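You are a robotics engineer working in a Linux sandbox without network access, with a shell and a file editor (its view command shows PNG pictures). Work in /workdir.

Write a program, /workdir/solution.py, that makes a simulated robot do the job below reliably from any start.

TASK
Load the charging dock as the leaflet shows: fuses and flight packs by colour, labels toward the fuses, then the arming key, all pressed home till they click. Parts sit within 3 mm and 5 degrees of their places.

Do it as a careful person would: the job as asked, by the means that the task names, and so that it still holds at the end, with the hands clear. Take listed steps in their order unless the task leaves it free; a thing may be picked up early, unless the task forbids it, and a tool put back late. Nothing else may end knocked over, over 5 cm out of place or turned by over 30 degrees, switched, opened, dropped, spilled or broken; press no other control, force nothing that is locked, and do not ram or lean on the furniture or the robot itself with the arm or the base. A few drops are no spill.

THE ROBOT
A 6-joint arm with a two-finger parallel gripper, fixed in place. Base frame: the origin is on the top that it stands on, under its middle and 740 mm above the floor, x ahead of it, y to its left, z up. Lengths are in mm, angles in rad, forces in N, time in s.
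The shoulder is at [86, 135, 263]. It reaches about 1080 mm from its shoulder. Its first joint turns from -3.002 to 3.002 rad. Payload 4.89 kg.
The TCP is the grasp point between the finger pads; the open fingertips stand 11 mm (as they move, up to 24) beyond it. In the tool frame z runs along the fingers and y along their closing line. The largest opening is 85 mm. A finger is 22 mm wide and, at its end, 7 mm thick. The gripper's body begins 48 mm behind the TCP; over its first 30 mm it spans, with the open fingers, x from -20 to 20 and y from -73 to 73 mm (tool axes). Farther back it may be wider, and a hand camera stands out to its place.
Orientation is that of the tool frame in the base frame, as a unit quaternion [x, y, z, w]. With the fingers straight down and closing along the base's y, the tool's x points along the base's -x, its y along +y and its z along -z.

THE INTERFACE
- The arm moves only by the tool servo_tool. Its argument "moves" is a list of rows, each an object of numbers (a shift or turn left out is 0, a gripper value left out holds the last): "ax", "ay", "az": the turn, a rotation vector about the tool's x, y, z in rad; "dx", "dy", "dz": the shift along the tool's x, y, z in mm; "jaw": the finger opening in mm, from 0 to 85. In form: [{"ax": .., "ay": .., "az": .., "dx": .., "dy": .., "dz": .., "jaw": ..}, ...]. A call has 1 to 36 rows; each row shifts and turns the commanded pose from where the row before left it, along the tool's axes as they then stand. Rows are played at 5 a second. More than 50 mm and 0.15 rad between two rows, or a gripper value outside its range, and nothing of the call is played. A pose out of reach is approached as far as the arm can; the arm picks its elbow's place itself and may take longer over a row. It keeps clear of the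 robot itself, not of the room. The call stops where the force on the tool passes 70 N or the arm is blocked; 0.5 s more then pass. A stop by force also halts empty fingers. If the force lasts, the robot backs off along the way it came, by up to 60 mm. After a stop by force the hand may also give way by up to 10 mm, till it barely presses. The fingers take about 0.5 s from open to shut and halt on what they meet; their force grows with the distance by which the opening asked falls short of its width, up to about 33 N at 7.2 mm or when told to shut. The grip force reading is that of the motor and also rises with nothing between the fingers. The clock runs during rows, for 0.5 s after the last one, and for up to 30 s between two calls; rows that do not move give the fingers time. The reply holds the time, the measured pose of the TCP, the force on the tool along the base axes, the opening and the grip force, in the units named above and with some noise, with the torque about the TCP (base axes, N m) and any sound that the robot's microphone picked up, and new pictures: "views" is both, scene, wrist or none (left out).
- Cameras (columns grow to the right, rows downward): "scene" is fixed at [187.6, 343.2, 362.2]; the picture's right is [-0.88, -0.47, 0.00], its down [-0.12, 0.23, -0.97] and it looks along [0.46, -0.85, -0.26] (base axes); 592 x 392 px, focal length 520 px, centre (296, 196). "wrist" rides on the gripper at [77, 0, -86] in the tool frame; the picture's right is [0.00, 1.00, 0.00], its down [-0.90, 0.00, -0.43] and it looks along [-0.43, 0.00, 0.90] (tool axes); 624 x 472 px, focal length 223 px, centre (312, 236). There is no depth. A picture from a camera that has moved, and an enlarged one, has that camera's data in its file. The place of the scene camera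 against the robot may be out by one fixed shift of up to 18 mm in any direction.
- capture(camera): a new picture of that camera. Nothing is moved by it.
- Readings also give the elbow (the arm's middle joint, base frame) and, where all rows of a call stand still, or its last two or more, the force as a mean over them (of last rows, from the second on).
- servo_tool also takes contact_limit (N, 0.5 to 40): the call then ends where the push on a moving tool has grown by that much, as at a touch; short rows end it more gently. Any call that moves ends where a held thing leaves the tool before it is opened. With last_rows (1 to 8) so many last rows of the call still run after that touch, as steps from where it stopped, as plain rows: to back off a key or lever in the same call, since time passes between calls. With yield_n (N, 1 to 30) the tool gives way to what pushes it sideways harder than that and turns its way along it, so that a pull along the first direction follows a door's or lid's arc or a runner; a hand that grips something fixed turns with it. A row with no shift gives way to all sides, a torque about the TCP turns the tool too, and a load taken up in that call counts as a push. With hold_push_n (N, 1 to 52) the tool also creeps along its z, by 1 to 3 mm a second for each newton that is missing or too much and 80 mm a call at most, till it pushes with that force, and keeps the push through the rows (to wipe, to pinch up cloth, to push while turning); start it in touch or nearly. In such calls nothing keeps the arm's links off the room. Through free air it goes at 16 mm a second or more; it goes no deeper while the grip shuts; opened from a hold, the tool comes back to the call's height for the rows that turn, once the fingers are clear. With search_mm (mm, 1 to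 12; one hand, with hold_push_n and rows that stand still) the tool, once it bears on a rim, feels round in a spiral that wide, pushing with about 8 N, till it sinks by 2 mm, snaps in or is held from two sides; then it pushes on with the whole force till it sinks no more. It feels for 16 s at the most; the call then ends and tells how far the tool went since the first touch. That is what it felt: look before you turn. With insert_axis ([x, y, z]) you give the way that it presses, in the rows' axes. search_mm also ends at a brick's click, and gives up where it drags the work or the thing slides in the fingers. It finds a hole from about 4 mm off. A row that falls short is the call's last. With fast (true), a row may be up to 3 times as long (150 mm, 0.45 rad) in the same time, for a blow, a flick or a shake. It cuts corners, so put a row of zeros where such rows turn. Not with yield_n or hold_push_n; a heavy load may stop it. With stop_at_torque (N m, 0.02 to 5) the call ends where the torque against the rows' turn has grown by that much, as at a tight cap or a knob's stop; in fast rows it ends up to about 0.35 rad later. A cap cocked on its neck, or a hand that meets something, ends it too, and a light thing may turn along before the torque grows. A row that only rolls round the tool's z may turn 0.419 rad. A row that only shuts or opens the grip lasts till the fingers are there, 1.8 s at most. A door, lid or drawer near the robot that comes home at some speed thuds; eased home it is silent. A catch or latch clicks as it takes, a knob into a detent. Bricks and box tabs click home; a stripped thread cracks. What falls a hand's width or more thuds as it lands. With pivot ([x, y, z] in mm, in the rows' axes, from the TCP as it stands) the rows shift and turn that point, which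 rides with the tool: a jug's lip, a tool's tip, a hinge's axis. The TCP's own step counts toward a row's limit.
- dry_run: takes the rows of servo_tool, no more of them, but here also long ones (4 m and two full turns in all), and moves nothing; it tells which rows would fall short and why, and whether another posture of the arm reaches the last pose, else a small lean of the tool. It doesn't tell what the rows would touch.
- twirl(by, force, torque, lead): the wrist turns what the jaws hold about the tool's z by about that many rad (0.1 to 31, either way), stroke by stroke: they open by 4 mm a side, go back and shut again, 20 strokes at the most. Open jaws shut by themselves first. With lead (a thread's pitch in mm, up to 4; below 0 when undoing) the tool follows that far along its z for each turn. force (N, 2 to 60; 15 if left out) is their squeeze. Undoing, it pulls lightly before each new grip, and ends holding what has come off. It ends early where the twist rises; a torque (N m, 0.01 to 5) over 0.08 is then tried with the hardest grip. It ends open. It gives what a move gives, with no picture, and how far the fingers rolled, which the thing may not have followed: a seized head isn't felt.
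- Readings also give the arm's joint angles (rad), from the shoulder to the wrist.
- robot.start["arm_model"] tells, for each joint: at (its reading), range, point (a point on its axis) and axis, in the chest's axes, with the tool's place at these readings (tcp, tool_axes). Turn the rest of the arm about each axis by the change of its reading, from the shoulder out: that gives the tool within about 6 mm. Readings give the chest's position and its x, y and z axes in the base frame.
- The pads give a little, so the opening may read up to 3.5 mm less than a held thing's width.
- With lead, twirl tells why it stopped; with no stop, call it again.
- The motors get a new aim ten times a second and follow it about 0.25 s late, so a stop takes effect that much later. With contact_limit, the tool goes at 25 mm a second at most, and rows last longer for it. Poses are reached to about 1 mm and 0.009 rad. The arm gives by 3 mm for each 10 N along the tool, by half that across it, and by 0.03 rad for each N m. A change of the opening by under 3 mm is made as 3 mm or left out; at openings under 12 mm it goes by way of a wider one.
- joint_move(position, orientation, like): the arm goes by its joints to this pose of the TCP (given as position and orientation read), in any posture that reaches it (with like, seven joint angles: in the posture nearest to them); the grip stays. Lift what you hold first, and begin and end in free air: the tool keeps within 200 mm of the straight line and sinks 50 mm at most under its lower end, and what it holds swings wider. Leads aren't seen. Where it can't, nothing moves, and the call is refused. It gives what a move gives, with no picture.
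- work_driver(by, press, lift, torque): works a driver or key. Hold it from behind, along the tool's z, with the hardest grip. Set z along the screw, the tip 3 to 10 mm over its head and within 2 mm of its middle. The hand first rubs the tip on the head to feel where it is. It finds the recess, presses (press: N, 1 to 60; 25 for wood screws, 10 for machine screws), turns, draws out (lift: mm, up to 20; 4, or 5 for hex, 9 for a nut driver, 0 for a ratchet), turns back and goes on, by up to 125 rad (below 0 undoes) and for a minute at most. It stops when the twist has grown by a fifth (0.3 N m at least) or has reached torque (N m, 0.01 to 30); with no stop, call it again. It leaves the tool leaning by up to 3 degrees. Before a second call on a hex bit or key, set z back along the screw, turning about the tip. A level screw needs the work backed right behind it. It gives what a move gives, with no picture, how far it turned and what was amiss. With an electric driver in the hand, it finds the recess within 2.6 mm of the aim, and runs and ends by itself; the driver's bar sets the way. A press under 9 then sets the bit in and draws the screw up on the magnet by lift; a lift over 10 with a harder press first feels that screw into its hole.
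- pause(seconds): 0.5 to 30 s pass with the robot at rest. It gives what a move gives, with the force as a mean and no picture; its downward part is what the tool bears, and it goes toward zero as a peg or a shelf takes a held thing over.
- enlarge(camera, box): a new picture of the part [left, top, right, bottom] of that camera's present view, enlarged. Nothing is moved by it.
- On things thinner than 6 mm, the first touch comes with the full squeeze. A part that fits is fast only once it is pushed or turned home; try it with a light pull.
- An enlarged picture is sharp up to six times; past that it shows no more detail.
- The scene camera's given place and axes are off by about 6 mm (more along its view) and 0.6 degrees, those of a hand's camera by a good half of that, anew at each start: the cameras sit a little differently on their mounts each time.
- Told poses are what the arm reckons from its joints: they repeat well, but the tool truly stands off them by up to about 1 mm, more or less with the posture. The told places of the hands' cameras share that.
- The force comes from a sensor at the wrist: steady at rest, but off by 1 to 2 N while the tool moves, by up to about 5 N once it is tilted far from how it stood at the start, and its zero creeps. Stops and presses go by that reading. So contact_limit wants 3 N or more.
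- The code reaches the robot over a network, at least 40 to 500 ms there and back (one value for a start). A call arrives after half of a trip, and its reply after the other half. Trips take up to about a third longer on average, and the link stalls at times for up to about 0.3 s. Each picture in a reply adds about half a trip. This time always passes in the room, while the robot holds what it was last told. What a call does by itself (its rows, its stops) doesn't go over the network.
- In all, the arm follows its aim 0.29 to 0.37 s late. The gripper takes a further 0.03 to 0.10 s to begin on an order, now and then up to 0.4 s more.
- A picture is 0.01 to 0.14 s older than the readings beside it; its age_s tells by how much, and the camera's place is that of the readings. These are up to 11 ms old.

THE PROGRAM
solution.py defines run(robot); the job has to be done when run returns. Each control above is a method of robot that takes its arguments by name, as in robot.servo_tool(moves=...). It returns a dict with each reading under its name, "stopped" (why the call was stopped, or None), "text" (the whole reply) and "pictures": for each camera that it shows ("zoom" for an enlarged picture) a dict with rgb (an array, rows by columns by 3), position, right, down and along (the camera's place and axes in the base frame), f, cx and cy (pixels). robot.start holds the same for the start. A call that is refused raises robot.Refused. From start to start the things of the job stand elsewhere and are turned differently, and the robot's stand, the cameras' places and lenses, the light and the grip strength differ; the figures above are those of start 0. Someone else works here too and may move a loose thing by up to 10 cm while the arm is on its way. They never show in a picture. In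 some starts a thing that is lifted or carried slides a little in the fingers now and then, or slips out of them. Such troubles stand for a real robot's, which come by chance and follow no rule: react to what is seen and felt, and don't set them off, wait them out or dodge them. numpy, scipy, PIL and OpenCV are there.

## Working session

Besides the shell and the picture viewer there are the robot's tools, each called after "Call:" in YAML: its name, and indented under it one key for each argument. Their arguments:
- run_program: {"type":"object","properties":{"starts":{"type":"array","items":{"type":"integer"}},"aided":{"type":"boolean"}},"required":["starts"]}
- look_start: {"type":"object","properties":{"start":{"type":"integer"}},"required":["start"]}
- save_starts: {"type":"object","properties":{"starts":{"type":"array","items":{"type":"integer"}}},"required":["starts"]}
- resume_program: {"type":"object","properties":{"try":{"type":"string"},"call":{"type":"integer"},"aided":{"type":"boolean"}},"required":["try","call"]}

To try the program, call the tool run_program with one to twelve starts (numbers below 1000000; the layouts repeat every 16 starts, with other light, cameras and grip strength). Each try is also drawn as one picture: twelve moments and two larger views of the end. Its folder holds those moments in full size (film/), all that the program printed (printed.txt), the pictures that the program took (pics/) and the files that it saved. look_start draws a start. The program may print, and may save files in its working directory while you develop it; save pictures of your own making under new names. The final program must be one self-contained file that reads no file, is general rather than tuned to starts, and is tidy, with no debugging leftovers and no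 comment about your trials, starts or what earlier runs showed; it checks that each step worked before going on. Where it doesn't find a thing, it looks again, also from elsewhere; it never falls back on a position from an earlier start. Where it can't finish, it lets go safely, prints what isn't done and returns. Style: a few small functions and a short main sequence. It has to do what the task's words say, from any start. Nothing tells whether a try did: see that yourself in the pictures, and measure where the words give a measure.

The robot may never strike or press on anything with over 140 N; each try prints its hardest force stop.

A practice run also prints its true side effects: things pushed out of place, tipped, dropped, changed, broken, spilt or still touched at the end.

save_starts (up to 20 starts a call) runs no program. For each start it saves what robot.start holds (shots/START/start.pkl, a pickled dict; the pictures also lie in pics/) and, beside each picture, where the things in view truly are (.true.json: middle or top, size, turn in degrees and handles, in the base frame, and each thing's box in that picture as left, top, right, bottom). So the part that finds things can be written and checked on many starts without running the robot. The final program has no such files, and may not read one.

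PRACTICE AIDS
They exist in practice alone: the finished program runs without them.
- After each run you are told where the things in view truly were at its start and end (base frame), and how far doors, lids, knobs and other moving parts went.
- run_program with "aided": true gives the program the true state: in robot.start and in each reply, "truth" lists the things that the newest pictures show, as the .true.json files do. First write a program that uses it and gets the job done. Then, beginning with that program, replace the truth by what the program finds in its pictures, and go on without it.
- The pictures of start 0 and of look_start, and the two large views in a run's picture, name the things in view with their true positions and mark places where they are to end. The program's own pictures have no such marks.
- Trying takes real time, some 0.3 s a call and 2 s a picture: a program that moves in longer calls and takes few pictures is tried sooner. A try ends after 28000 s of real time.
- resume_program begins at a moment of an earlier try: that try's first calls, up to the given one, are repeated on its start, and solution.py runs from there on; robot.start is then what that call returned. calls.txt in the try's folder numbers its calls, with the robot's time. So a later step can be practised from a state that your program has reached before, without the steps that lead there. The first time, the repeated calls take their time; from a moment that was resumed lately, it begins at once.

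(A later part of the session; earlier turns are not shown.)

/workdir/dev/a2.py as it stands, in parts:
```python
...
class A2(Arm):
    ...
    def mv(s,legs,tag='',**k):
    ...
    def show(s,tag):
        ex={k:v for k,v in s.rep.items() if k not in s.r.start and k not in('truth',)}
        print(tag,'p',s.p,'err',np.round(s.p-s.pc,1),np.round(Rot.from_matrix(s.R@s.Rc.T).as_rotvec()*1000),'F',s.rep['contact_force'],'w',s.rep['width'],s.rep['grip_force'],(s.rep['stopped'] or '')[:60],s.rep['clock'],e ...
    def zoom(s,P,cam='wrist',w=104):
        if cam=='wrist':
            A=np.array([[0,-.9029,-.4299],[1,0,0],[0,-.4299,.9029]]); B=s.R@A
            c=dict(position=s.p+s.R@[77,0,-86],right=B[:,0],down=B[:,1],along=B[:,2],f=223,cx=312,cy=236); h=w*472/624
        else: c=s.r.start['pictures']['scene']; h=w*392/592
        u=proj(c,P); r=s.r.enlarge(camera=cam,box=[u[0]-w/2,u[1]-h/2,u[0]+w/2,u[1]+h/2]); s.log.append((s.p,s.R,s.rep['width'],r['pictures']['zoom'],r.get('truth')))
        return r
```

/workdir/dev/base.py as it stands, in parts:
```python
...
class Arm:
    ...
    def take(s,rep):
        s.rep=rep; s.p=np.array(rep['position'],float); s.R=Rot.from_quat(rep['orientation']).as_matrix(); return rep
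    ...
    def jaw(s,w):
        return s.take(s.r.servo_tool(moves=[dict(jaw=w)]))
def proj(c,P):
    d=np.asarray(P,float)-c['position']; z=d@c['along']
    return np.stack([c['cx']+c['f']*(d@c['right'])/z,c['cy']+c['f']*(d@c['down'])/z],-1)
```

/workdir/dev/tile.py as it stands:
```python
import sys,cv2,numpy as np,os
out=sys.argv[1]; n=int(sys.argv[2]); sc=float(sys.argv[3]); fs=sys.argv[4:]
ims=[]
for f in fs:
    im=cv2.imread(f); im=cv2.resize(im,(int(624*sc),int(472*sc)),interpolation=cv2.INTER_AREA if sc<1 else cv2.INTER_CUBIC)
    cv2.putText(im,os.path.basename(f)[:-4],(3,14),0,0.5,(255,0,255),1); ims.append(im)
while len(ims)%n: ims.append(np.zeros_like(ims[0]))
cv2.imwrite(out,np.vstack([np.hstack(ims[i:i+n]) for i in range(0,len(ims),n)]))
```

Call:
run_program:
  starts: [2]
  aided: true

```text
start 2: the program ran to its end; ended at 54 s after 42 calls; force stops 0; side effects: none; picture: runs/008_start2/film.png
truly, at the start (base frame, mm): charging dock middle [682.0, -218.0, 22.0], turned -172.0 degrees; blue fuse middle [595.0, -106.0, 3.0], turned -98.0 degrees; blue flight pack middle [936.0, -230.0, 29.0], turned -168.0 degrees; red fuse middle [624.0, -8.0, 11.0], turned -81.0 degrees; red flight pack middle [734.0, -103.0, 29.0], turned 41.0 degrees; yellow fuse middle [542.0, 56.0, 10.0], turned 167.0 degrees; yellow flight pack middle [893.0, 7.0, 29.0], turned 157.0 degrees; red fuse middle [543.0, -99.0, 3.0], turned 154.0 degrees; red flight pack middle [812.0, 30.0, 29.0], turned -136.0 degrees; blue fuse middle [672.0, 81.0, 3.0], turned -16.0 degrees; blue flight pack middle [704.0, 35.0, 29.0], turned 6.0 degrees; yellow fuse middle [691.0, -105.0, 3.0], turned 98.0 degrees; yellow flight pack middle [739.0,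 -18.0, 29.0], turned 126.0 degrees; arming key middle [518.0, -158.0, 21.0], turned -18.0 degrees; folded teal t-shirt middle [383.0, -85.0, 31.0], turned -179.0 degrees; folded teal t-shirt middle [376.0, -89.0, 10.0], turned 179.0 degrees
truly, at the end (base frame, mm): charging dock middle [682.0, -218.0, 22.0], turned -172.0 degrees; blue fuse middle [763.0, -199.0, 39.0], turned -157.0 degrees; blue flight pack middle [936.0, -230.0, 29.0], turned -168.0 degrees; red fuse middle [624.0, -8.0, 11.0], turned -81.0 degrees; red flight pack middle [734.0, -103.0, 29.0], turned 41.0 degrees; yellow fuse middle [542.0, 56.0, 10.0], turned 167.0 degrees; yellow flight pack middle [893.0, 7.0, 29.0], turned 157.0 degrees; red fuse middle [543.0, -99.0, 3.0], turned 154.0 degrees; red flight pack middle [812.0, 30.0, 29.0], turned -136.0 degrees; blue fuse middle [672.0, 81.0, 3.0], turned -16.0 degrees; blue flight pack middle [704.0, 35.0, 29.0], turned 6.0 degrees; yellow fuse middle [691.0, -105.0, 3.0], turned 98.0 degrees; yellow flight pack middle [739.0, -18.0, 29.0], turned 126.0 degrees; dock leaflet middle [712.0, -428.0, 133.0], turned -175.0 degrees; folded teal t-shirt middle [383.0, -85.0, 31.0], turned -179.0 degrees; folded teal t-shirt middle [376.0, -89.0, 10.0], turned 179.0 degrees
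out the tool's z of": [1.92, -4.189], 'stopped in row 6': "the force on the tool changed by as much as was asked; the commanded pose now lies on the row's line, as far along as the tool got"}
clock: 42.2
position: [780.1, -150.9, 72.3]
orientation: [0.627, 0.719, -0.197, 0.226]
contact_force: [-0.8, 1.9, 1.7]
torque: [-0.12, -0.07, 0.05]
width: 18.8
grip_force: 27.9
joint angles: [-0.211, 0.873, 0.0, 1.525, 2.634, 2.138, 1.152]
elbow: [380.1, -62.0, 535.9]
joints allow a turn about the tool's z of: [1.92, -4.189]
chest position: [-0.0, -0.1, 263.0]
chest axes: [[1.0, 0.0, 0.0], [0.0, 1.0, 0.0], [0.0, 0.0, 1.0]]
stopped in row 6: the force on the tool changed by as much as was asked; the commanded pose now lies on the row's line, as far along as the tool got
push p [ 780.2 -151.    72.3] err [ 0.1 -0.1  1. ] [-1.  4. -2.] F [-0.5, 1.3, 3.5] w 18.8 27.7  43.3 {"joints allow a turn about the tool's z of": [1.92, -4.189]}
push p [ 780.2 -150.9   72.2] err [0.1 0.  1.9] [-4.  4. -2.] F [-1.6, 1.8, 5.2] w 18.8 28.6  44.3 {"joints allow a turn about the tool's z of": [1.92, -4.189]}
push p [ 780.2 -150.8   72.2] err [0.1 0.1 2.9] [-4.  3. -3.] F [-2.3, 2.0, 7.5] w 18.8 28.2  45.2 {"joints allow a turn about the tool's z of": [1.92, -4.189]}
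push p [ 780.2 -150.8   72.1] err [0.1 0.1 3.8] [-7.  3. -3.] F [-2.7, 2.1, 9.6] w 18.8 27.8  46.2 {"joints allow a turn about the tool's z of": [1.92, -4.189]}
push p [ 780.2 -150.7   72.1] err [0.1 0.2 4.8] [-8.  1. -3.] F [-3.3, 2.4, 11.8] w 18.8 27.9  47.1 {"joints allow a turn about the tool's z of": [1.92, -4.189]}
push p [ 780.3 -150.7   72. ] err [0.2 0.2 5.7] [-10.   2.  -5.] F [-4.4, 2.3, 13.7] w 18.8 27.7  48.0 {"joints allow a turn about the tool's z of": [1.92, -4.189]}
push p [ 780.3 -150.6   72. ] err [0.2 0.3 6.7] [-11.   1.  -4.] F [-5.4, 2.5, 15.7] w 18.8 28.0  48.9 {"joints allow a turn about the tool's z of": [1.92, -4.189]}
push p [ 780.4 -150.6   71.9] err [0.3 0.3 7.6] [-13.  -1.  -5.] F [-5.9, 2.7, 17.8] w 18.8 27.8  49.9 {"joints allow a turn about the tool's z of": [1.92, -4.189]}
 p [ 779.  -150.3  106.2] err [-0.4  0.6 -8.2] [2. 5. 2.] F [-0.9, 1.3, -0.1] w 28.0 0.0  53.3 {"joints allow a turn about the tool's z of": [1.92, -4.189]}
[{'name': 'blue fuse', 'centre': [763.0, -199.0, 39.0], 'size': [19.0, 5.0, 19.0], 'yaw': -157.0, 'tilt': 90, 'foot_top_z': [36.0, 41.0]}, {'name': 'blue fuse', 'centre': [672.0, 81.0, 3.0], 'size': [19.0, 5.0, 19.0], 'yaw': -16.0, 'tilt': 90, 'foot_top_z': [0.0, 5.0]}]
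```

```bash
cd /workdir; cat runs/008*/printed.txt | head -32; python3 dev/tile.py v/a.png 4 0.7 runs/008*/pics/*zoom.png
```

```text
 p [ 591.8 -106.2  119.7] err [ 0.1 -0.7 -0.3] [-2.  4.  2.] F [-0.3, 0.0, 0.3] w 85.1 0.0  1.9 {"joints allow a turn about the tool's z of": [3.316, -2.618]}
 p [ 591.9 -104.6   50.6] err [0.2 0.9 0.6] [ 2. -0.  4.] F [-0.4, 0.0, 0.8] w 28.3 0.1  4.9 {"joints allow a turn about the tool's z of": [3.316, -2.618]}
down p [ 591.6 -105.4   24.4] err [-0.1  0.1 -0.8] [ 2. -0.  4.] F [0.4, -0.2, 0.5] w 28.3 0.0  6.4 {"joints allow a turn about the tool's z of": [3.316, -2.618]}
grip p [ 591.7 -105.4   24.4] err [0.1 0.  0. ] [ 2. -2.  4.] F [0.1, 0.0, 0.3] w 18.8 28.0  7.6 {'mean force': [0.4, -0.04, 0.34], "joints allow a turn about the tool's z of": [3.316, -2.618]}
carry p [ 567.6 -188.5   86.7] err [0.4 0.  0.7] [3. 0. 3.] F [-0.4, 0.0, 0.2] w 18.8 27.5  11.1 {"joints allow a turn about the tool's z of": [2.094, -3.84]}
lay p [ 567.6 -189.    61.1] err [ 0.4 -0.5 -0.5] [ 4. -1.  5.] F [-0.4, 0.3, 0.6] w 18.8 27.7  12.8 {"joints allow a turn about the tool's z of": [2.094, -3.84]}
 p [ 566.2 -188.4   95.8] err [-1.   0.1 -0.2] [ 4. -1. -4.] F [0.0, 0.1, -0.2] w 28.0 0.1  15.1 {"joints allow a turn about the tool's z of": [2.094, -3.84]}
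R [[ 0.08 -0.99  0.11]
 [-0.57 -0.14 -0.81]
 [ 0.82  0.   -0.57]]
tilt p [ 565.8 -174.3  100.9] err [0.6 0.2 1.4] [ 1.  2. -2.] F [-1.1, 1.3, 0.8] w 28.0 0.1  22.2 {"joints allow a turn about the tool's z of": [5.236, -0.873]}
[-0.237, 0.742, 0.0, 2.182, 3.402, 2.438, -2.169]
 p [ 564.8 -174.7   67.2] err [-0.4 -0.2 -0.3] [-2.  1. -3.] F [-1.1, 2.2, 1.0] w 28.0 0.1  23.5 {"joints allow a turn about the tool's z of": [5.236, -0.873]}
touch p [ 565.6 -174.3   58.7] err [0.4 0.2 2.2] [-2.  1. -3.] F [-1.1, 1.7, 1.4] w 28.0 0.2 stopped in row 11: the force on the tool changed by as much  26.6 {"joints allow a turn about the tool's z of": [5.236, -0.873], 'stopped in row 11': "the force on the tool changed by as much as was asked; the commanded pose now lies on the row's line, as far along as the tool got"}
want [ 565.24830798 -174.47972036   59.54857989]
 p [ 564.8 -174.5   59.5] err [-0.8 -0.2 -0.1] [ 0.  2. -3.] F [-1.2, 1.3, 0.6] w 28.0 0.1  27.5 {"joints allow a turn about the tool's z of": [5.236, -0.873]}
grip p [ 564.9 -174.5   59.5] err [0.1 0.  0. ] [ 0.  2. -3.] F [-1.0, 1.4, 0.6] w 18.8 27.7  28.8 {'mean force': [-1.02, 1.43, 0.51], "joints allow a turn about the tool's z of": [5.236, -0.873]}
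 p [ 564.9 -174.4  109.8] err [0.1 0.1 0.3] [ 0.  2. -3.] F [-1.2, 1.7, 0.1] w 18.8 27.8  30.5 {"joints allow a turn about the tool's z of": [5.236, -0.873]}
over p [ 779.4 -150.3   89.1] err [ 0.   0.6 -0.3] [ 0.  2. -1.] F [-0.6, 1.4, 0.7] w 18.8 28.0  38.7 {"joints allow a turn about the tool's z of": [1.92, -4.189]}
hover p [ 780.1 -151.    73.7] err [ 0.7 -0.1 -0.7] [ 2.  4. -3.] F [-0.8, 1.4, 1.3] w 18.8 28.2  40.0 {"joints allow a turn about the tool's z of": [1.92, -4.189]}
seat [ 779.3957332  -150.94383952   64.37396113]
ins p [ 780.1 -150.9   72.3] err [ 0.7  0.  10.9] [ 2.  4. -3.] F [-0.8, 1.9, 1.7] w 18.8 27.9 stopped in row 6: the force on the tool changed by as much a 42.2 {"joints allow a turn about the tool's z of": [1.92, -4.189], 'stopped in row 6': "the force on the tool changed by as much as was asked; the commanded pose now lies on the row's line, as far along as the tool got"}
clock: 42.2
position: [780.1, -150.9, 72.3]
orientation: [0.627, 0.719, -0.197, 0.226]
contact_force: [-0.8, 1.9, 1.7]
torque: [-0.12, -0.07, 0.05]
width: 18.8
grip_force: 27.9
joint angles: [-0.211, 0.873, 0.0, 1.525, 2.634, 2.138, 1.152]
elbow: [380.1, -62.0, 535.9]
joints allow a turn about the tool's z of: [1.92, -4.189]
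```

View /workdir/v/a.png

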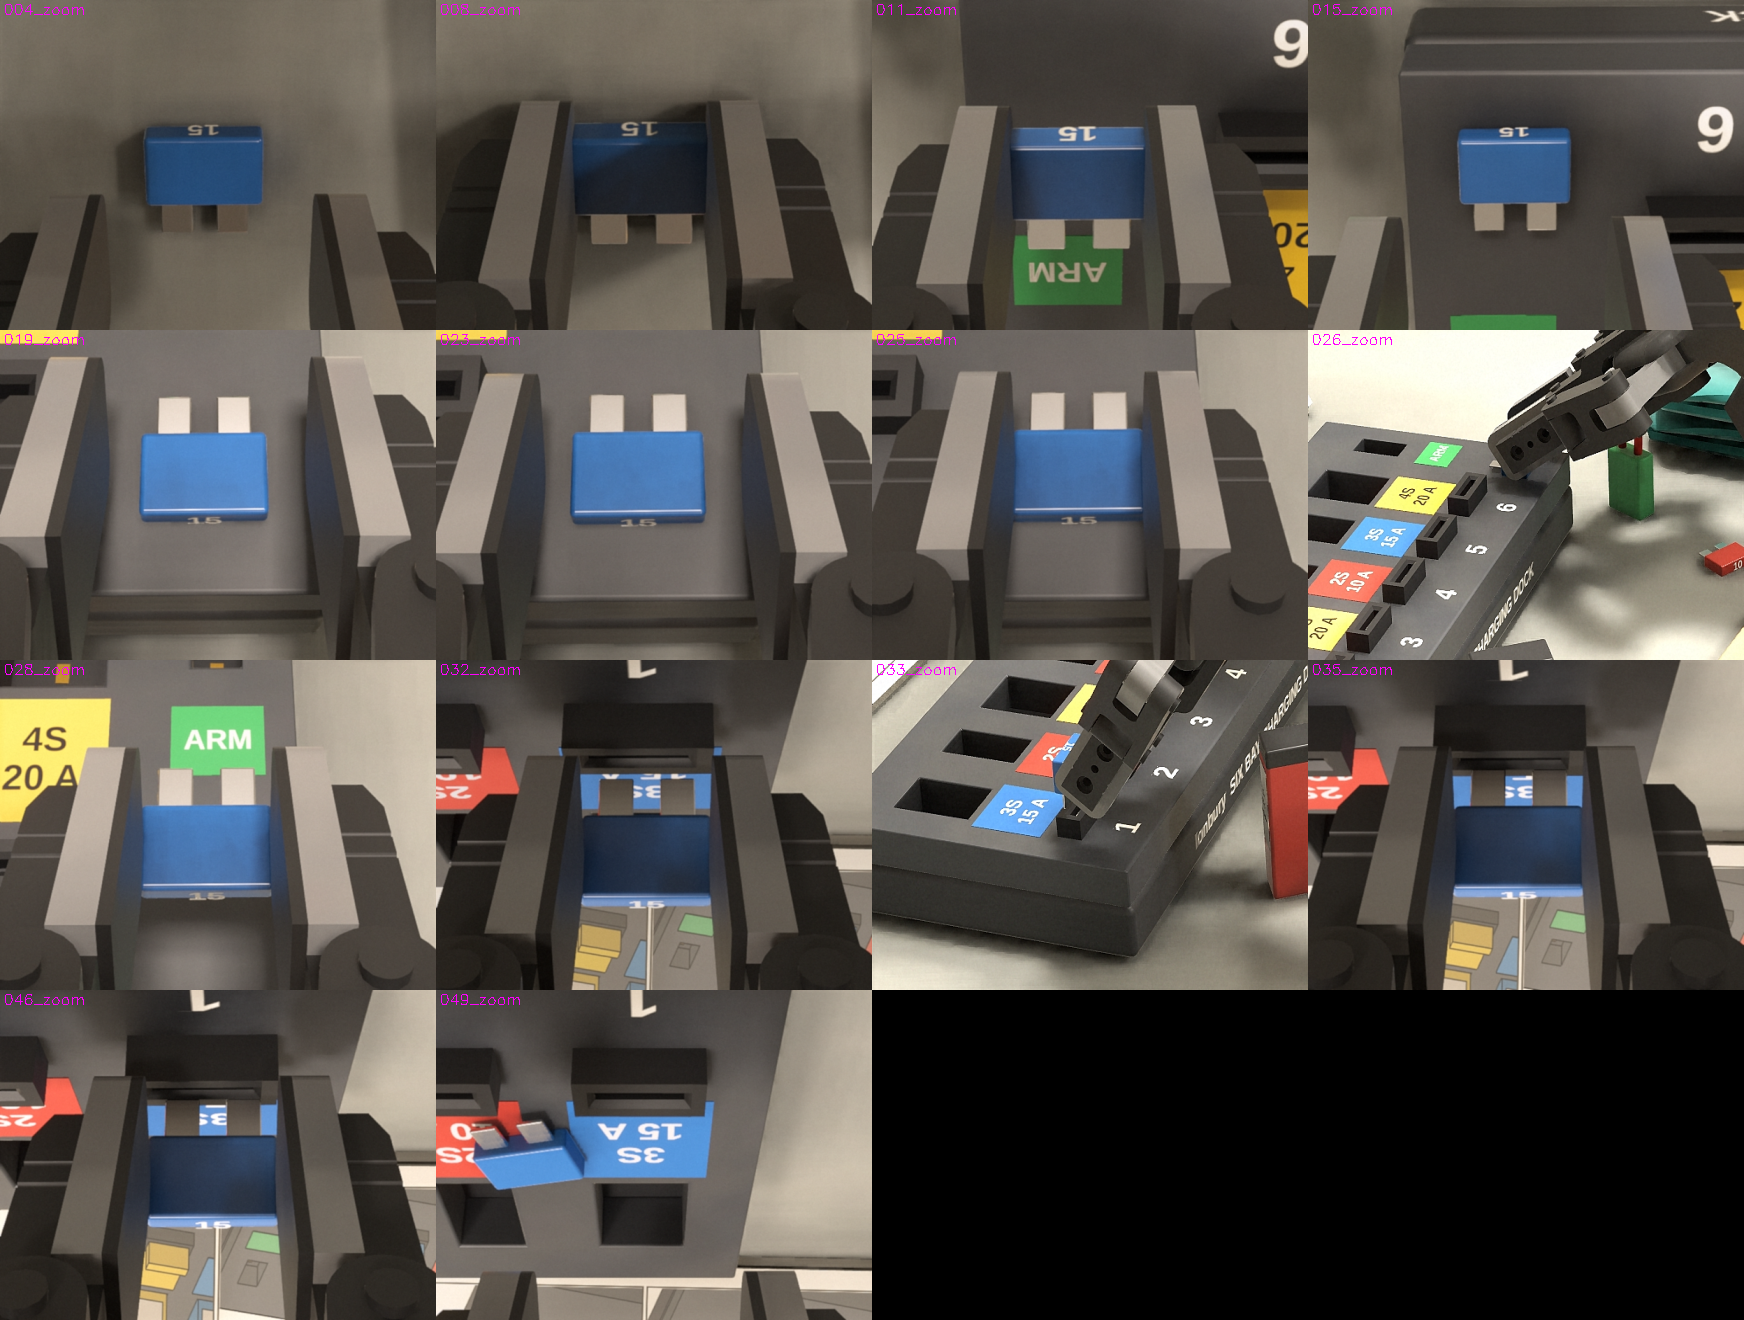

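```bash
cd /workdir; cat > dev/d3.py <<'EOF'
import sys; sys.path.insert(0,'dev')
from base import *
def Rz(a): return Rot.from_euler('z',a).as_matrix()
Z=np.array([0,0,1.])
def fix(c,k):
    A=np.stack([c['right'],c['down'],c['along']],1)
    U,_,Vt=np.linalg.svd(A); A=U@Vt
    B=A@Rot.from_rotvec(k[3:6]).as_matrix()
    return dict(c,position=c['position']+A@k[:3],right=B[:,0],down=B[:,1],along=B[:,2])
x=pickle.load(open('v/x.pkl','rb'))
L=pickle.load(open('runs/008_start2/log.pkl','rb'))
yaw=np.radians(-172.08); D=lambda x,y,z: np.array([684.75,-220.65,0])+Rz(yaw)@[x,y,z]
def box(im,c,p,R,lo,hi,col,s):
    V=np.array([[a,b,d] for a in (lo[0],hi[0]) for b in (lo[1],hi[1]) for d in (lo[2],hi[2])])@R.T+p
    u=proj(c,V)*s-.5
    for i in range(8):
        for k in (1,2,4):
            if i&k==0: cv2.line(im,tuple((u[i]*16).astype(int)),tuple((u[i|k]*16).astype(int)),col,1,cv2.LINE_AA,4)
h2=yaw+np.pi/2; hd2=Rz(h2)[:,0]; S=D(112,-48,36)
F=np.stack([np.cross(Z,-hd2),Z,-hd2],1)
p6,R6=L[6][:2]; Rt=R6.T@F; pt=R6.T@(S+2.5*Z+6.15*hd2-p6)
ims=[]
for i in (3,6,9,11):
    p,R,w,c,_=L[i]; c=fix(c,x[4:10]); s=1.5
    im=cv2.resize((255*(c['rgb'][:,:,::-1]/255.)**.6).astype(np.uint8),None,fx=s,fy=s,interpolation=cv2.INTER_CUBIC)
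    fp,fR=(S+2.5*Z+6.15*hd2,F) if i<=6 else (p+R@pt,R@Rt)
    box(im,c,fp,fR,[-9.5,-2.5,0],[9.5,2.5,12.3],(0,255,0),s); box(im,c,fp,fR,[-7.25,-.4,-6.5],[7.25,.4,0],(0,255,0),s)
    box(im,c,p,R,[-11,w/2,-13],[11,w/2+7,24.3],(0,0,255),s); box(im,c,p,R,[-11,-w/2,-13],[11,-w/2-7,24.3],(0,0,255),s)
    box(im,c,D(-103,-35,36),Rz(yaw),[-11.5,-4.75,0],[11.5,4.75,8],(255,0,255),s);box(im,c,D(-103,-35,44),Rz(yaw),[-8.75,-2.2,0],[8.75,2.2,0],(255,0,255),s)
    ims.append(im)
cv2.imwrite('v/a.png',np.vstack([np.hstack(ims[:2]),np.hstack(ims[2:])]))
EOF
python3 dev/d3.py
```

```text
(no output)
```

View /workdir/v/a.png

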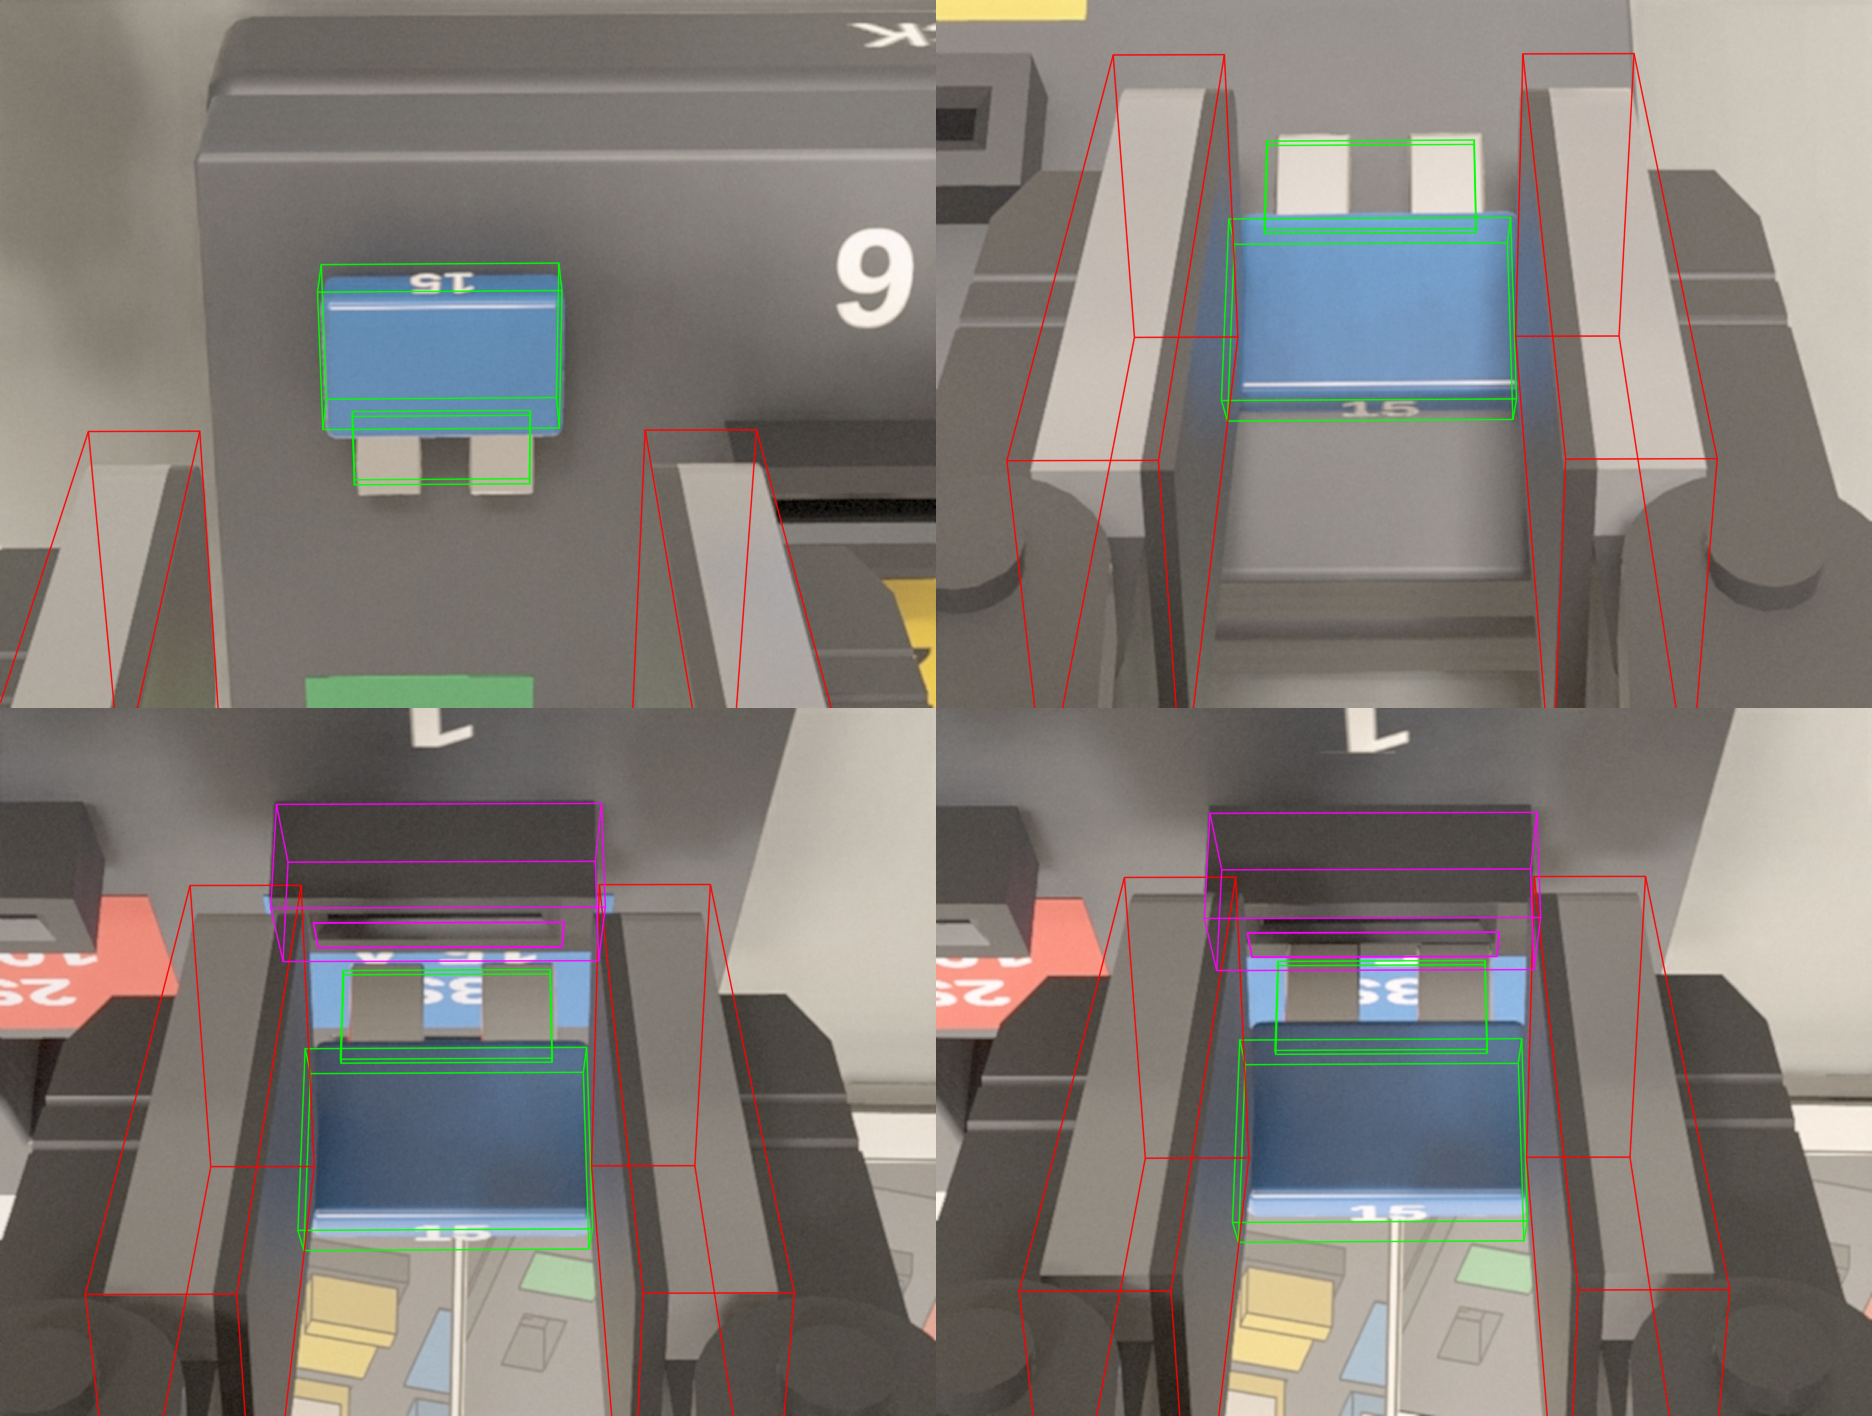

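```bash
cd /workdir; cat runs/008*/calls.txt | tr '\n' ';'; cat > dev/e1.py <<'EOF'
def run(robot):
    a=A2(robot)
    yaw=np.radians(-172.08); D=lambda x,y,z: np.array([684.75,-220.65,0])+Rz(yaw)@[x,y,z]
    ex,ey=Rz(yaw)[:,0],Rz(yaw)[:,1]
    p2=np.array([779.396,-150.944,64.374]); T=D(-103,-35,44)
    for dx,dy in ((.4,-3),(.4,-2),(.4,2),(.4,1),(.4,-1),(2.4,0),(-1.6,0),(1.4,0),(.4,0)):
        q=p2+dx*ex+dy*ey
        a.mv([(q+12*Z,None,3)],'  up')
        a.mv([(q+2.5*Z,None,1)],'probe',contact_limit=3)
        print('   ==>',dx,dy,np.round((a.p-p2)@Rz(yaw),2))
        a.pc=a.p.copy()
        a.mv([(a.p*[1,1,0]+(p2[2]+11)*Z,None,3)],'  up')
    a.mv([(q+1*Z,None,1)],'probe',contact_limit=3); a.zoom(T+8*Z)
    for i in range(10):
        rows=a.rows(a.pc-Z*1.5,a.Rc,2,1,a.pc,a.Rc); a.pc=a.pc-1.5*Z; a.take(robot.servo_tool(moves=rows)); a.show('push')
        if a.rep['contact_force'][2]>25: break
    a.zoom(T+8*Z)
    a.pc=a.p.copy(); a.jaw(28); a.mv([(p2+50*Z,None,20)]); r=a.zoom(T+8*Z); print([t for t in r['truth'] if 'blue fuse' in t['name']])
EOF
sed -i "s/k not in('truth',)/k not in('truth',) and 'joints' not in k and 'stopped' not in k/" dev/a2.py
cat dev/base.py dev/a2.py dev/e1.py > solution.py
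```

```text
1 1.9 s servo_tool;2 3.6 s servo_tool;3 4.9 s servo_tool;4 5.0 s enlarge;5 6.4 s servo_tool;6 7.6 s servo_tool;7 7.7 s enlarge;8 11.1 s servo_tool;9 11.2 s enlarge;10 12.8 s servo_tool;11 13.9 s servo_tool;12 15.1 s servo_tool;13 15.2 s enlarge;14 22.2 s servo_tool;15 23.5 s servo_tool;16 23.6 s enlarge;17 26.6 s servo_tool;18 27.5 s servo_tool;19 27.6 s enlarge;20 28.8 s servo_tool;21 28.9 s enlarge;22 29.1 s enlarge;23 30.5 s servo_tool;24 30.6 s enlarge;25 38.7 s servo_tool;26 40.0 s servo_tool;27 40.1 s enlarge;28 40.3 s enlarge;29 42.2 s servo_tool;30 42.4 s enlarge;31 43.3 s servo_tool;32 44.3 s servo_tool;33 45.2 s servo_tool;34 46.2 s servo_tool;35 47.1 s servo_tool;36 48.0 s servo_tool;37 48.9 s servo_tool;38 49.9 s servo_tool;39 50.0 s enlarge;40 52.0 s servo_tool;41 53.3 s servo_tool;42 53.4 s enlarge;
```

Call:
resume_program:
  try: "runs/008_start2"
  call: 26
  aided: true

```text
start 2: the program ran to its end; ended at 93 s after 43 calls; force stops 0; side effects: none; picture: runs/009_start2/film.png
truly, at the start (base frame, mm): charging dock middle [682.0, -218.0, 22.0], turned -172.0 degrees; blue fuse middle [595.0, -106.0, 3.0], turned -98.0 degrees; blue flight pack middle [936.0, -230.0, 29.0], turned -168.0 degrees; red fuse middle [624.0, -8.0, 11.0], turned -81.0 degrees; red flight pack middle [734.0, -103.0, 29.0], turned 41.0 degrees; yellow fuse middle [542.0, 56.0, 10.0], turned 167.0 degrees; yellow flight pack middle [893.0, 7.0, 29.0], turned 157.0 degrees; red fuse middle [543.0, -99.0, 3.0], turned 154.0 degrees; red flight pack middle [812.0, 30.0, 29.0], turned -136.0 degrees; blue fuse middle [672.0, 81.0, 3.0], turned -16.0 degrees; blue flight pack middle [704.0, 35.0, 29.0], turned 6.0 degrees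; yellow fuse middle [691.0, -105.0, 3.0], turned 98.0 degrees; yellow flight pack middle [739.0, -18.0, 29.0], turned 126.0 degrees; arming key middle [518.0, -158.0, 21.0], turned -18.0 degrees; folded teal t-shirt middle [383.0, -85.0, 31.0], turned -179.0 degrees; folded teal t-shirt middle [376.0, -89.0, 10.0], turned 179.0 degrees
truly, at the end (base frame, mm): charging dock middle [682.0, -218.0, 22.0], turned -172.0 degrees; blue fuse middle [782.0, -172.0, 50.0], turned 7.0 degrees; blue flight pack middle [936.0, -230.0, 29.0], turned -168.0 degrees; red fuse middle [624.0, -8.0, 11.0], turned -81.0 degrees; red flight pack middle [734.0, -103.0, 29.0], turned 41.0 degrees; yellow fuse middle [542.0, 56.0, 10.0], turned 167.0 degrees; yellow flight pack middle [893.0, 7.0, 29.0], turned 157.0 degrees; red fuse middle [543.0, -99.0, 3.0], turned 154.0 degrees; red flight pack middle [812.0, 30.0, 29.0], turned -136.0 degrees; blue fuse middle [672.0, 81.0, 3.0], turned -16.0 degrees; blue flight pack middle [704.0, 35.0, 29.0], turned 6.0 degrees; yellow fuse middle [691.0, -105.0, 3.0], turned 98.0 degrees; yellow flight pack middle [739.0, -18.0, 29.0], turned 126.0 degrees; dock leaflet middle [712.0, -428.0, 133.0], turned -175.0 degrees; folded teal t-shirt middle [383.0, -85.0, 31.0], turned -179.0 degrees; folded teal t-shirt middle [376.0, -89.0, 10.0], turned 179.0 degrees
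  7.53]
  up p [ 781.2 -150.9   75. ] err [ 0.4  0.  -0.4] [0. 0. 1.] F [-0.6, 1.1, -0.1] w 18.8 28.0  69.8 {}
  up p [ 777.8 -151.5   77.2] err [-0.2 -0.4  0.8] [0. 0. 1.] F [-0.2, 1.8, 0.1] w 18.8 28.4  70.9 {}
probe p [ 777.8 -151.2   71.5] err [-0.2 -0.1  4.6] [-1. -1.  0.] F [-0.6, 1.0, 1.2] w 18.8 28.0 stopped in row 8: the force on the tool changed by as much a 73.5 {}
   ==> 1.4 0 [1.62 0.03 7.13]
  up p [ 777.7 -151.    74.9] err [-0.1  0.2 -0.5] [0. 0. 1.] F [-1.0, 1.5, 0.2] w 18.8 28.1  74.6 {}
  up p [ 778.9 -150.9   76.9] err [-0.1  0.1  0.5] [0. 0. 1.] F [-1.1, 1.4, -0.5] w 18.8 28.3  75.5 {}
probe p [ 778.8 -150.8   72.2] err [-0.2  0.2  5.3] [-1. -1.  0.] F [-0.2, 0.6, 0.8] w 18.8 27.1 stopped in row 7: the force on the tool changed by as much a 77.6 {}
   ==> 0.4 0 [ 0.57 -0.22  7.83]
  up p [ 778.9 -151.    75.5] err [ 0.1 -0.2  0.1] [0. 0. 0.] F [-0.8, 1.5, -0.5] w 18.8 28.0  78.7 {}
probe p [ 779.3 -150.8   72.1] err [0.3 0.2 6.7] [0. 0. 0.] F [-1.0, 1.5, 1.0] w 18.8 27.8 stopped in row 6: the force on the tool changed by as much a 80.6 {}
push p [ 779.3 -150.7   72.1] err [0.  0.1 1.5] [-3. -0. -0.] F [-1.4, 1.4, 2.9] w 18.8 27.4  81.8 {}
push p [ 779.3 -150.6   71.1] err [0.  0.2 2. ] [-5. -0. -0.] F [-1.7, 1.5, 5.5] w 18.8 27.7  82.7 {}
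push p [ 779.4 -150.6   70.9] err [0.1 0.2 3.3] [-5. -1. -3.] F [-1.9, 1.7, 6.5] w 18.8 27.9  83.6 {}
push p [ 779.3 -150.6   70.7] err [0.  0.2 4.6] [-6. -5.  1.] F [-0.7, 2.3, 8.2] w 18.8 27.7  84.5 {}
push p [ 779.4 -150.6   69.8] err [0.1 0.2 5.2] [-10.  -3.  -2.] F [-3.5, 2.4, 11.6] w 18.8 27.5  85.5 {}
push p [ 779.3 -150.6   69.7] err [0.  0.2 6.6] [-11.  -7.  -1.] F [-2.9, 3.3, 13.9] w 18.8 27.1  86.4 {}
push p [ 779.2 -150.8   69.4] err [-0.1  0.   7.8] [-14.  -8.  -4.] F [-3.8, 2.6, 15.6] w 18.8 27.8  87.3 {}
push p [ 779.5 -151.4   68.9] err [ 0.2 -0.6  8.8] [-17.  -6.  -5.] F [-6.5, 1.3, 17.4] w 18.8 27.6  88.2 {}
push p [ 779.3 -151.3   67.3] err [ 0.  -0.5  8.7] [-18.  -7.  -6.] F [-5.9, 1.0, 18.2] w 18.8 28.2  89.1 {}
push p [ 779.2 -151.1   66. ] err [-0.1 -0.3  8.9] [-16.  -7.  -6.] F [-6.1, 1.0, 18.4] w 18.8 27.7  90.0 {}
 p [ 779.  -150.8  105.3] err [-0.4  0.1 -9.1] [-1. -1.  3.] F [-0.6, 0.8, -0.4] w 28.0 0.1  93.0 {}
[{'name': 'blue fuse', 'centre': [782.0, -172.0, 50.0], 'size': [19.0, 5.0, 19.0], 'yaw': 7.0, 'tilt': 7, 'foot_top_z': [40.0, 60.0]}, {'name': 'blue fuse', 'centre': [672.0, 81.0, 3.0], 'size': [19.0, 5.0, 19.0], 'yaw': -16.0, 'tilt': 90, 'foot_top_z': [0.0, 5.0]}]
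```

```bash
cd /workdir; grep -v '  up' runs/009*/printed.txt | cut -c1-220
```

```text
probe p [ 778.8 -147.9   71.9] err [0.2 0.1 5. ] [-3. -0. -0.] F [-0.8, 0.7, 1.6] w 18.8 28.1 stopped in row 8: the force on the tool changed by as much a 43.3 {}
   ==> 0.4 -3 [ 0.17 -3.1   7.53]
probe p [ 778.7 -149.    72.1] err [-0.   0.   5.2] [-3. -0. -0.] F [-0.7, 0.8, 1.2] w 18.8 27.9 stopped in row 7: the force on the tool changed by as much a 47.5 {}
   ==> 0.4 -2 [ 0.42 -2.02  7.73]
probe p [ 779.2 -153.3   72.4] err [-0.1 -0.3  5.5] [ 0. -0. -1.] F [-1.1, 1.4, 0.9] w 18.8 28.2 stopped in row 7: the force on the tool changed by as much a 51.8 {}
   ==> 0.4 2 [0.52 2.31 8.03]
probe p [ 779.  -152.    72.1] err [-0.1 -0.   5.2] [ 0. -0. -1.] F [-1.1, 1.3, 0.5] w 18.8 27.8 stopped in row 7: the force on the tool changed by as much a 55.6 {}
   ==> 0.4 1 [0.54 0.99 7.73]
probe p [ 779.3 -149.8   71.8] err [0.4 0.2 4.9] [-1. -1.  0.] F [-0.7, 0.7, 1.5] w 18.8 27.3 stopped in row 8: the force on the tool changed by as much a 59.9 {}
   ==> 0.4 -1 [-0.06 -1.15  7.43]
probe p [ 776.7 -150.8   71.8] err [-0.3  0.5  4.9] [0. 0. 1.] F [-0.1, 1.4, 0.4] w 18.8 27.7 stopped in row 9: the force on the tool changed by as much a 64.3 {}
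   ==> 2.4 0 [ 2.65 -0.51  7.43]
probe p [ 780.8 -150.9   71.9] err [-0.2 -0.2  5. ] [-1.  1. -2.] F [-1.1, 1.8, 0.4] w 18.8 27.6 stopped in row 8: the force on the tool changed by as much a 68.7 {}
   ==> -1.6 0 [-1.4   0.15  7.53]
probe p [ 777.8 -151.2   71.5] err [-0.2 -0.1  4.6] [-1. -1.  0.] F [-0.6, 1.0, 1.2] w 18.8 28.0 stopped in row 8: the force on the tool changed by as much a 73.5 {}
   ==> 1.4 0 [1.62 0.03 7.13]
probe p [ 778.8 -150.8   72.2] err [-0.2  0.2  5.3] [-1. -1.  0.] F [-0.2, 0.6, 0.8] w 18.8 27.1 stopped in row 7: the force on the tool changed by as much a 77.6 {}
   ==> 0.4 0 [ 0.57 -0.22  7.83]
probe p [ 779.3 -150.8   72.1] err [0.3 0.2 6.7] [0. 0. 0.] F [-1.0, 1.5, 1.0] w 18.8 27.8 stopped in row 6: the force on the tool changed by as much a 80.6 {}
push p [ 779.3 -150.7   72.1] err [0.  0.1 1.5] [-3. -0. -0.] F [-1.4, 1.4, 2.9] w 18.8 27.4  81.8 {}
push p [ 779.3 -150.6   71.1] err [0.  0.2 2. ] [-5. -0. -0.] F [-1.7, 1.5, 5.5] w 18.8 27.7  82.7 {}
push p [ 779.4 -150.6   70.9] err [0.1 0.2 3.3] [-5. -1. -3.] F [-1.9, 1.7, 6.5] w 18.8 27.9  83.6 {}
push p [ 779.3 -150.6   70.7] err [0.  0.2 4.6] [-6. -5.  1.] F [-0.7, 2.3, 8.2] w 18.8 27.7  84.5 {}
push p [ 779.4 -150.6   69.8] err [0.1 0.2 5.2] [-10.  -3.  -2.] F [-3.5, 2.4, 11.6] w 18.8 27.5  85.5 {}
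push p [ 779.3 -150.6   69.7] err [0.  0.2 6.6] [-11.  -7.  -1.] F [-2.9, 3.3, 13.9] w 18.8 27.1  86.4 {}
push p [ 779.2 -150.8   69.4] err [-0.1  0.   7.8] [-14.  -8.  -4.] F [-3.8, 2.6, 15.6] w 18.8 27.8  87.3 {}
push p [ 779.5 -151.4   68.9] err [ 0.2 -0.6  8.8] [-17.  -6.  -5.] F [-6.5, 1.3, 17.4] w 18.8 27.6  88.2 {}
push p [ 779.3 -151.3   67.3] err [ 0.  -0.5  8.7] [-18.  -7.  -6.] F [-5.9, 1.0, 18.2] w 18.8 28.2  89.1 {}
push p [ 779.2 -151.1   66. ] err [-0.1 -0.3  8.9] [-16.  -7.  -6.] F [-6.1, 1.0, 18.4] w 18.8 27.7  90.0 {}
 p [ 779.  -150.8  105.3] err [-0.4  0.1 -9.1] [-1. -1.  3.] F [-0.6, 0.8, -0.4] w 28.0 0.1  93.0 {}
[{'name': 'blue fuse', 'centre': [782.0, -172.0, 50.0], 'size': [19.0, 5.0, 19.0], 'yaw': 7.0, 'tilt': 7, 'foot_top_z': [40.0, 60.0]}, {'name': 'blue fuse', 'centre': [672.0, 81.0, 3.0], 'size': [19.0, 5.0, 19.0], 'yaw':
```

```bash
cd /workdir; ls runs/009*/pics; python3 - <<'EOF'
import cv2,numpy as np,glob
fs=['runs/008_start2/pics/032_zoom.png']+sorted(glob.glob('runs/009*/pics/*zoom.png'))[-3:]
ims=[cv2.resize((255*(cv2.imread(f)[30:380,100:520]/255.)**.55).astype(np.uint8),None,fx=2,fy=2,interpolation=cv2.INTER_CUBIC) for f in fs]
cv2.imwrite('v/a.png',np.vstack([np.hstack(ims[:2]),np.hstack(ims[2:])]))
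EOF
```

```text
068_zoom.json
068_zoom.png
081_zoom.json
081_zoom.png
084_zoom.json
084_zoom.png
```

View /workdir/v/a.png

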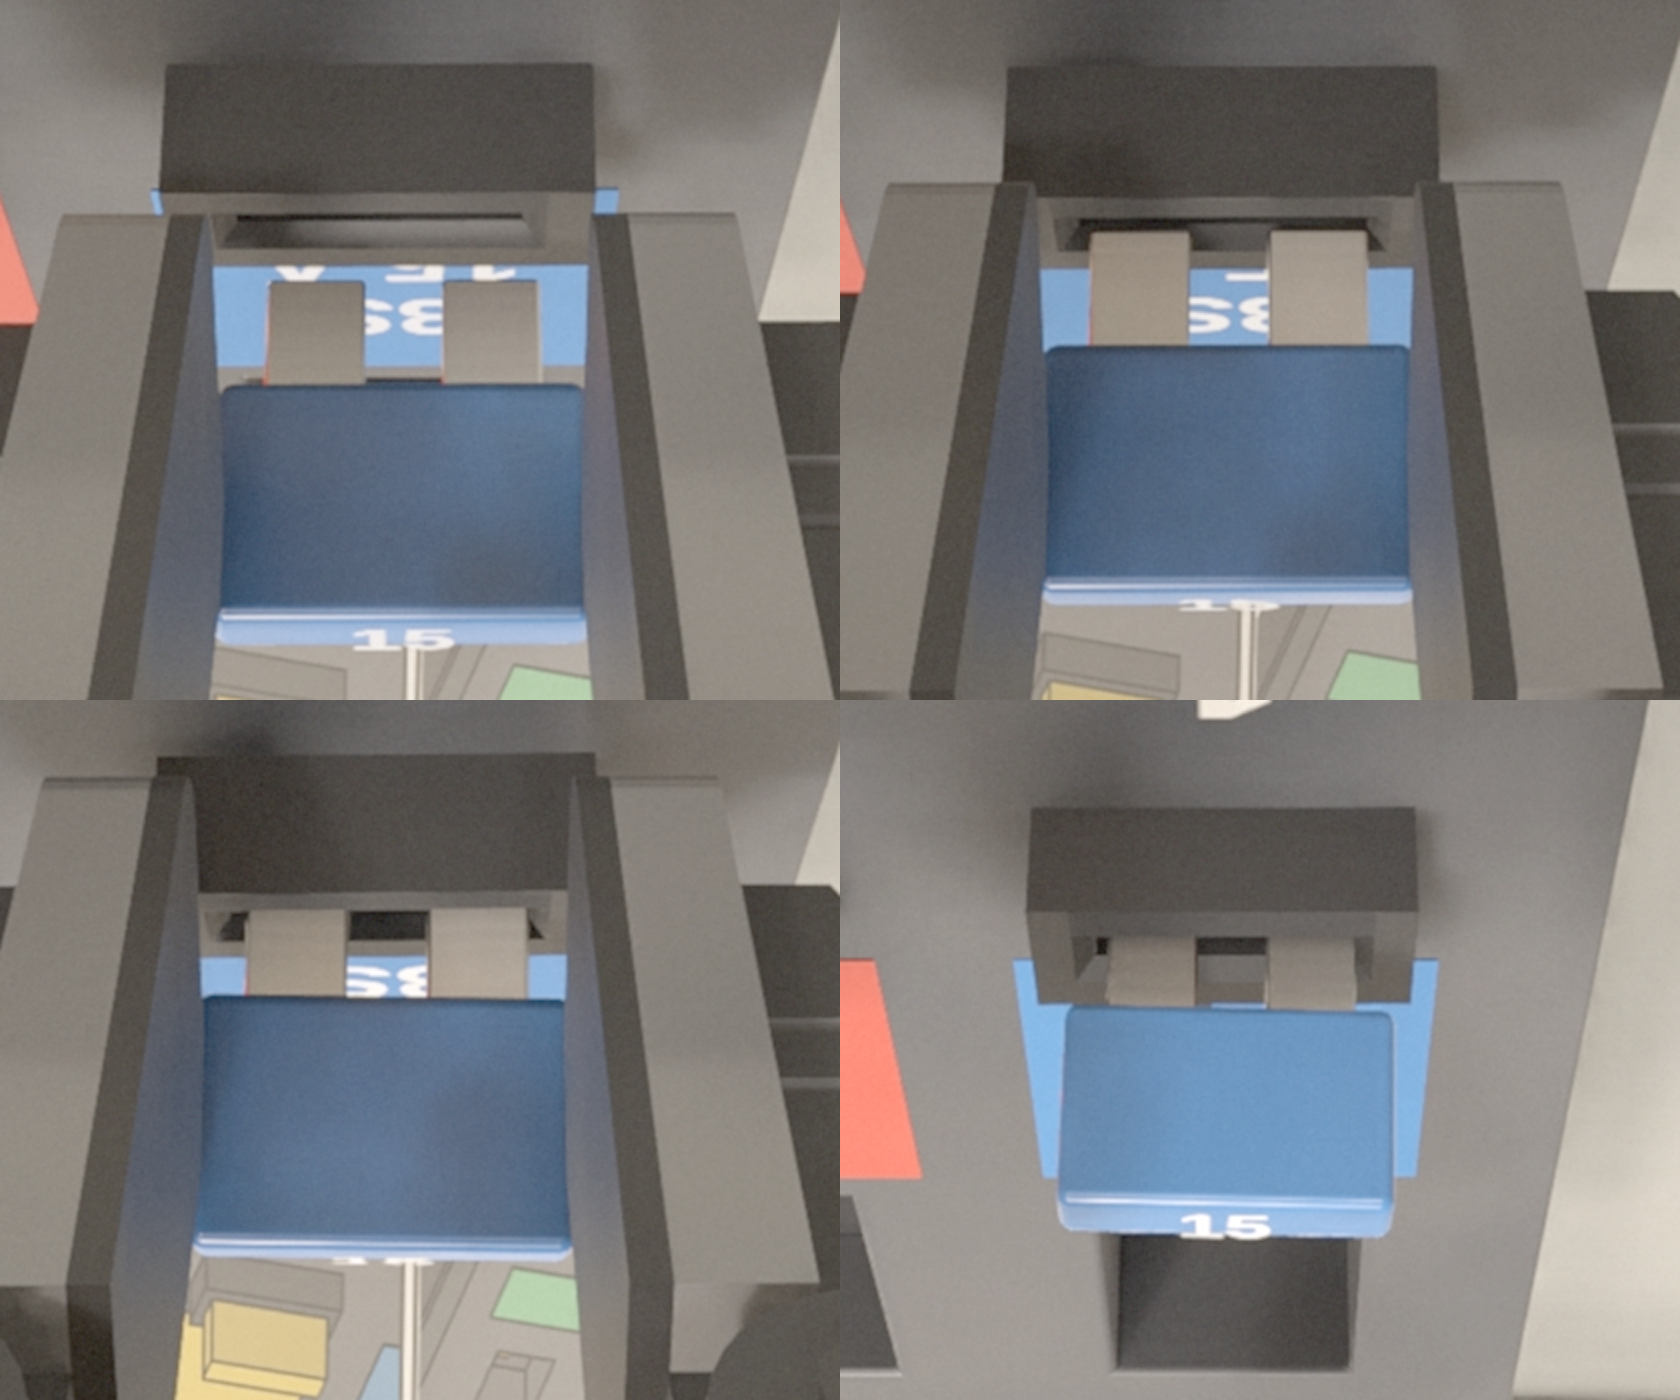

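```bash
cd /workdir; cat > dev/e1.py <<'EOF'
def run(robot):
    a=A2(robot)
    yaw=np.radians(-172.08); D=lambda x,y,z: np.array([684.75,-220.65,0])+Rz(yaw)@[x,y,z]
    ex,ey=Rz(yaw)[:,0],Rz(yaw)[:,1]
    p2=np.array([779.396,-150.944,64.374]); T=D(-103,-35,44)
    q=p2+0.1*ex-1.3*ey
    a.mv([(q+14*Z,None,3)],'  up')
    a.mv([(q+9*Z,None,1)],'  up'); print(np.round((a.p-p2)@Rz(yaw),2))
    for i in range(18):
        rows=a.rows(a.pc-Z,a.Rc,2,1,a.pc,a.Rc); a.pc=a.pc-Z; a.take(robot.servo_tool(moves=rows))
        print(np.round((a.p-p2)@Rz(yaw),2),np.round(np.array(a.rep['contact_force'])@Rz(yaw),1),[k for k in a.rep if k not in robot.start],a.rep.get('sound'))
        if i in (3,8): a.zoom(T+8*Z)
        if a.rep['contact_force'][2]>25: break
    a.zoom(T+8*Z)
    a.pc=a.p.copy(); a.jaw(28); a.mv([(p2+50*Z,None,20)]); r=a.zoom(T+8*Z); print([t for t in r['truth'] if 'blue fuse' in t['name']])
EOF
cat dev/base.py dev/a2.py dev/e1.py > solution.py
```

```text
(no output)
```

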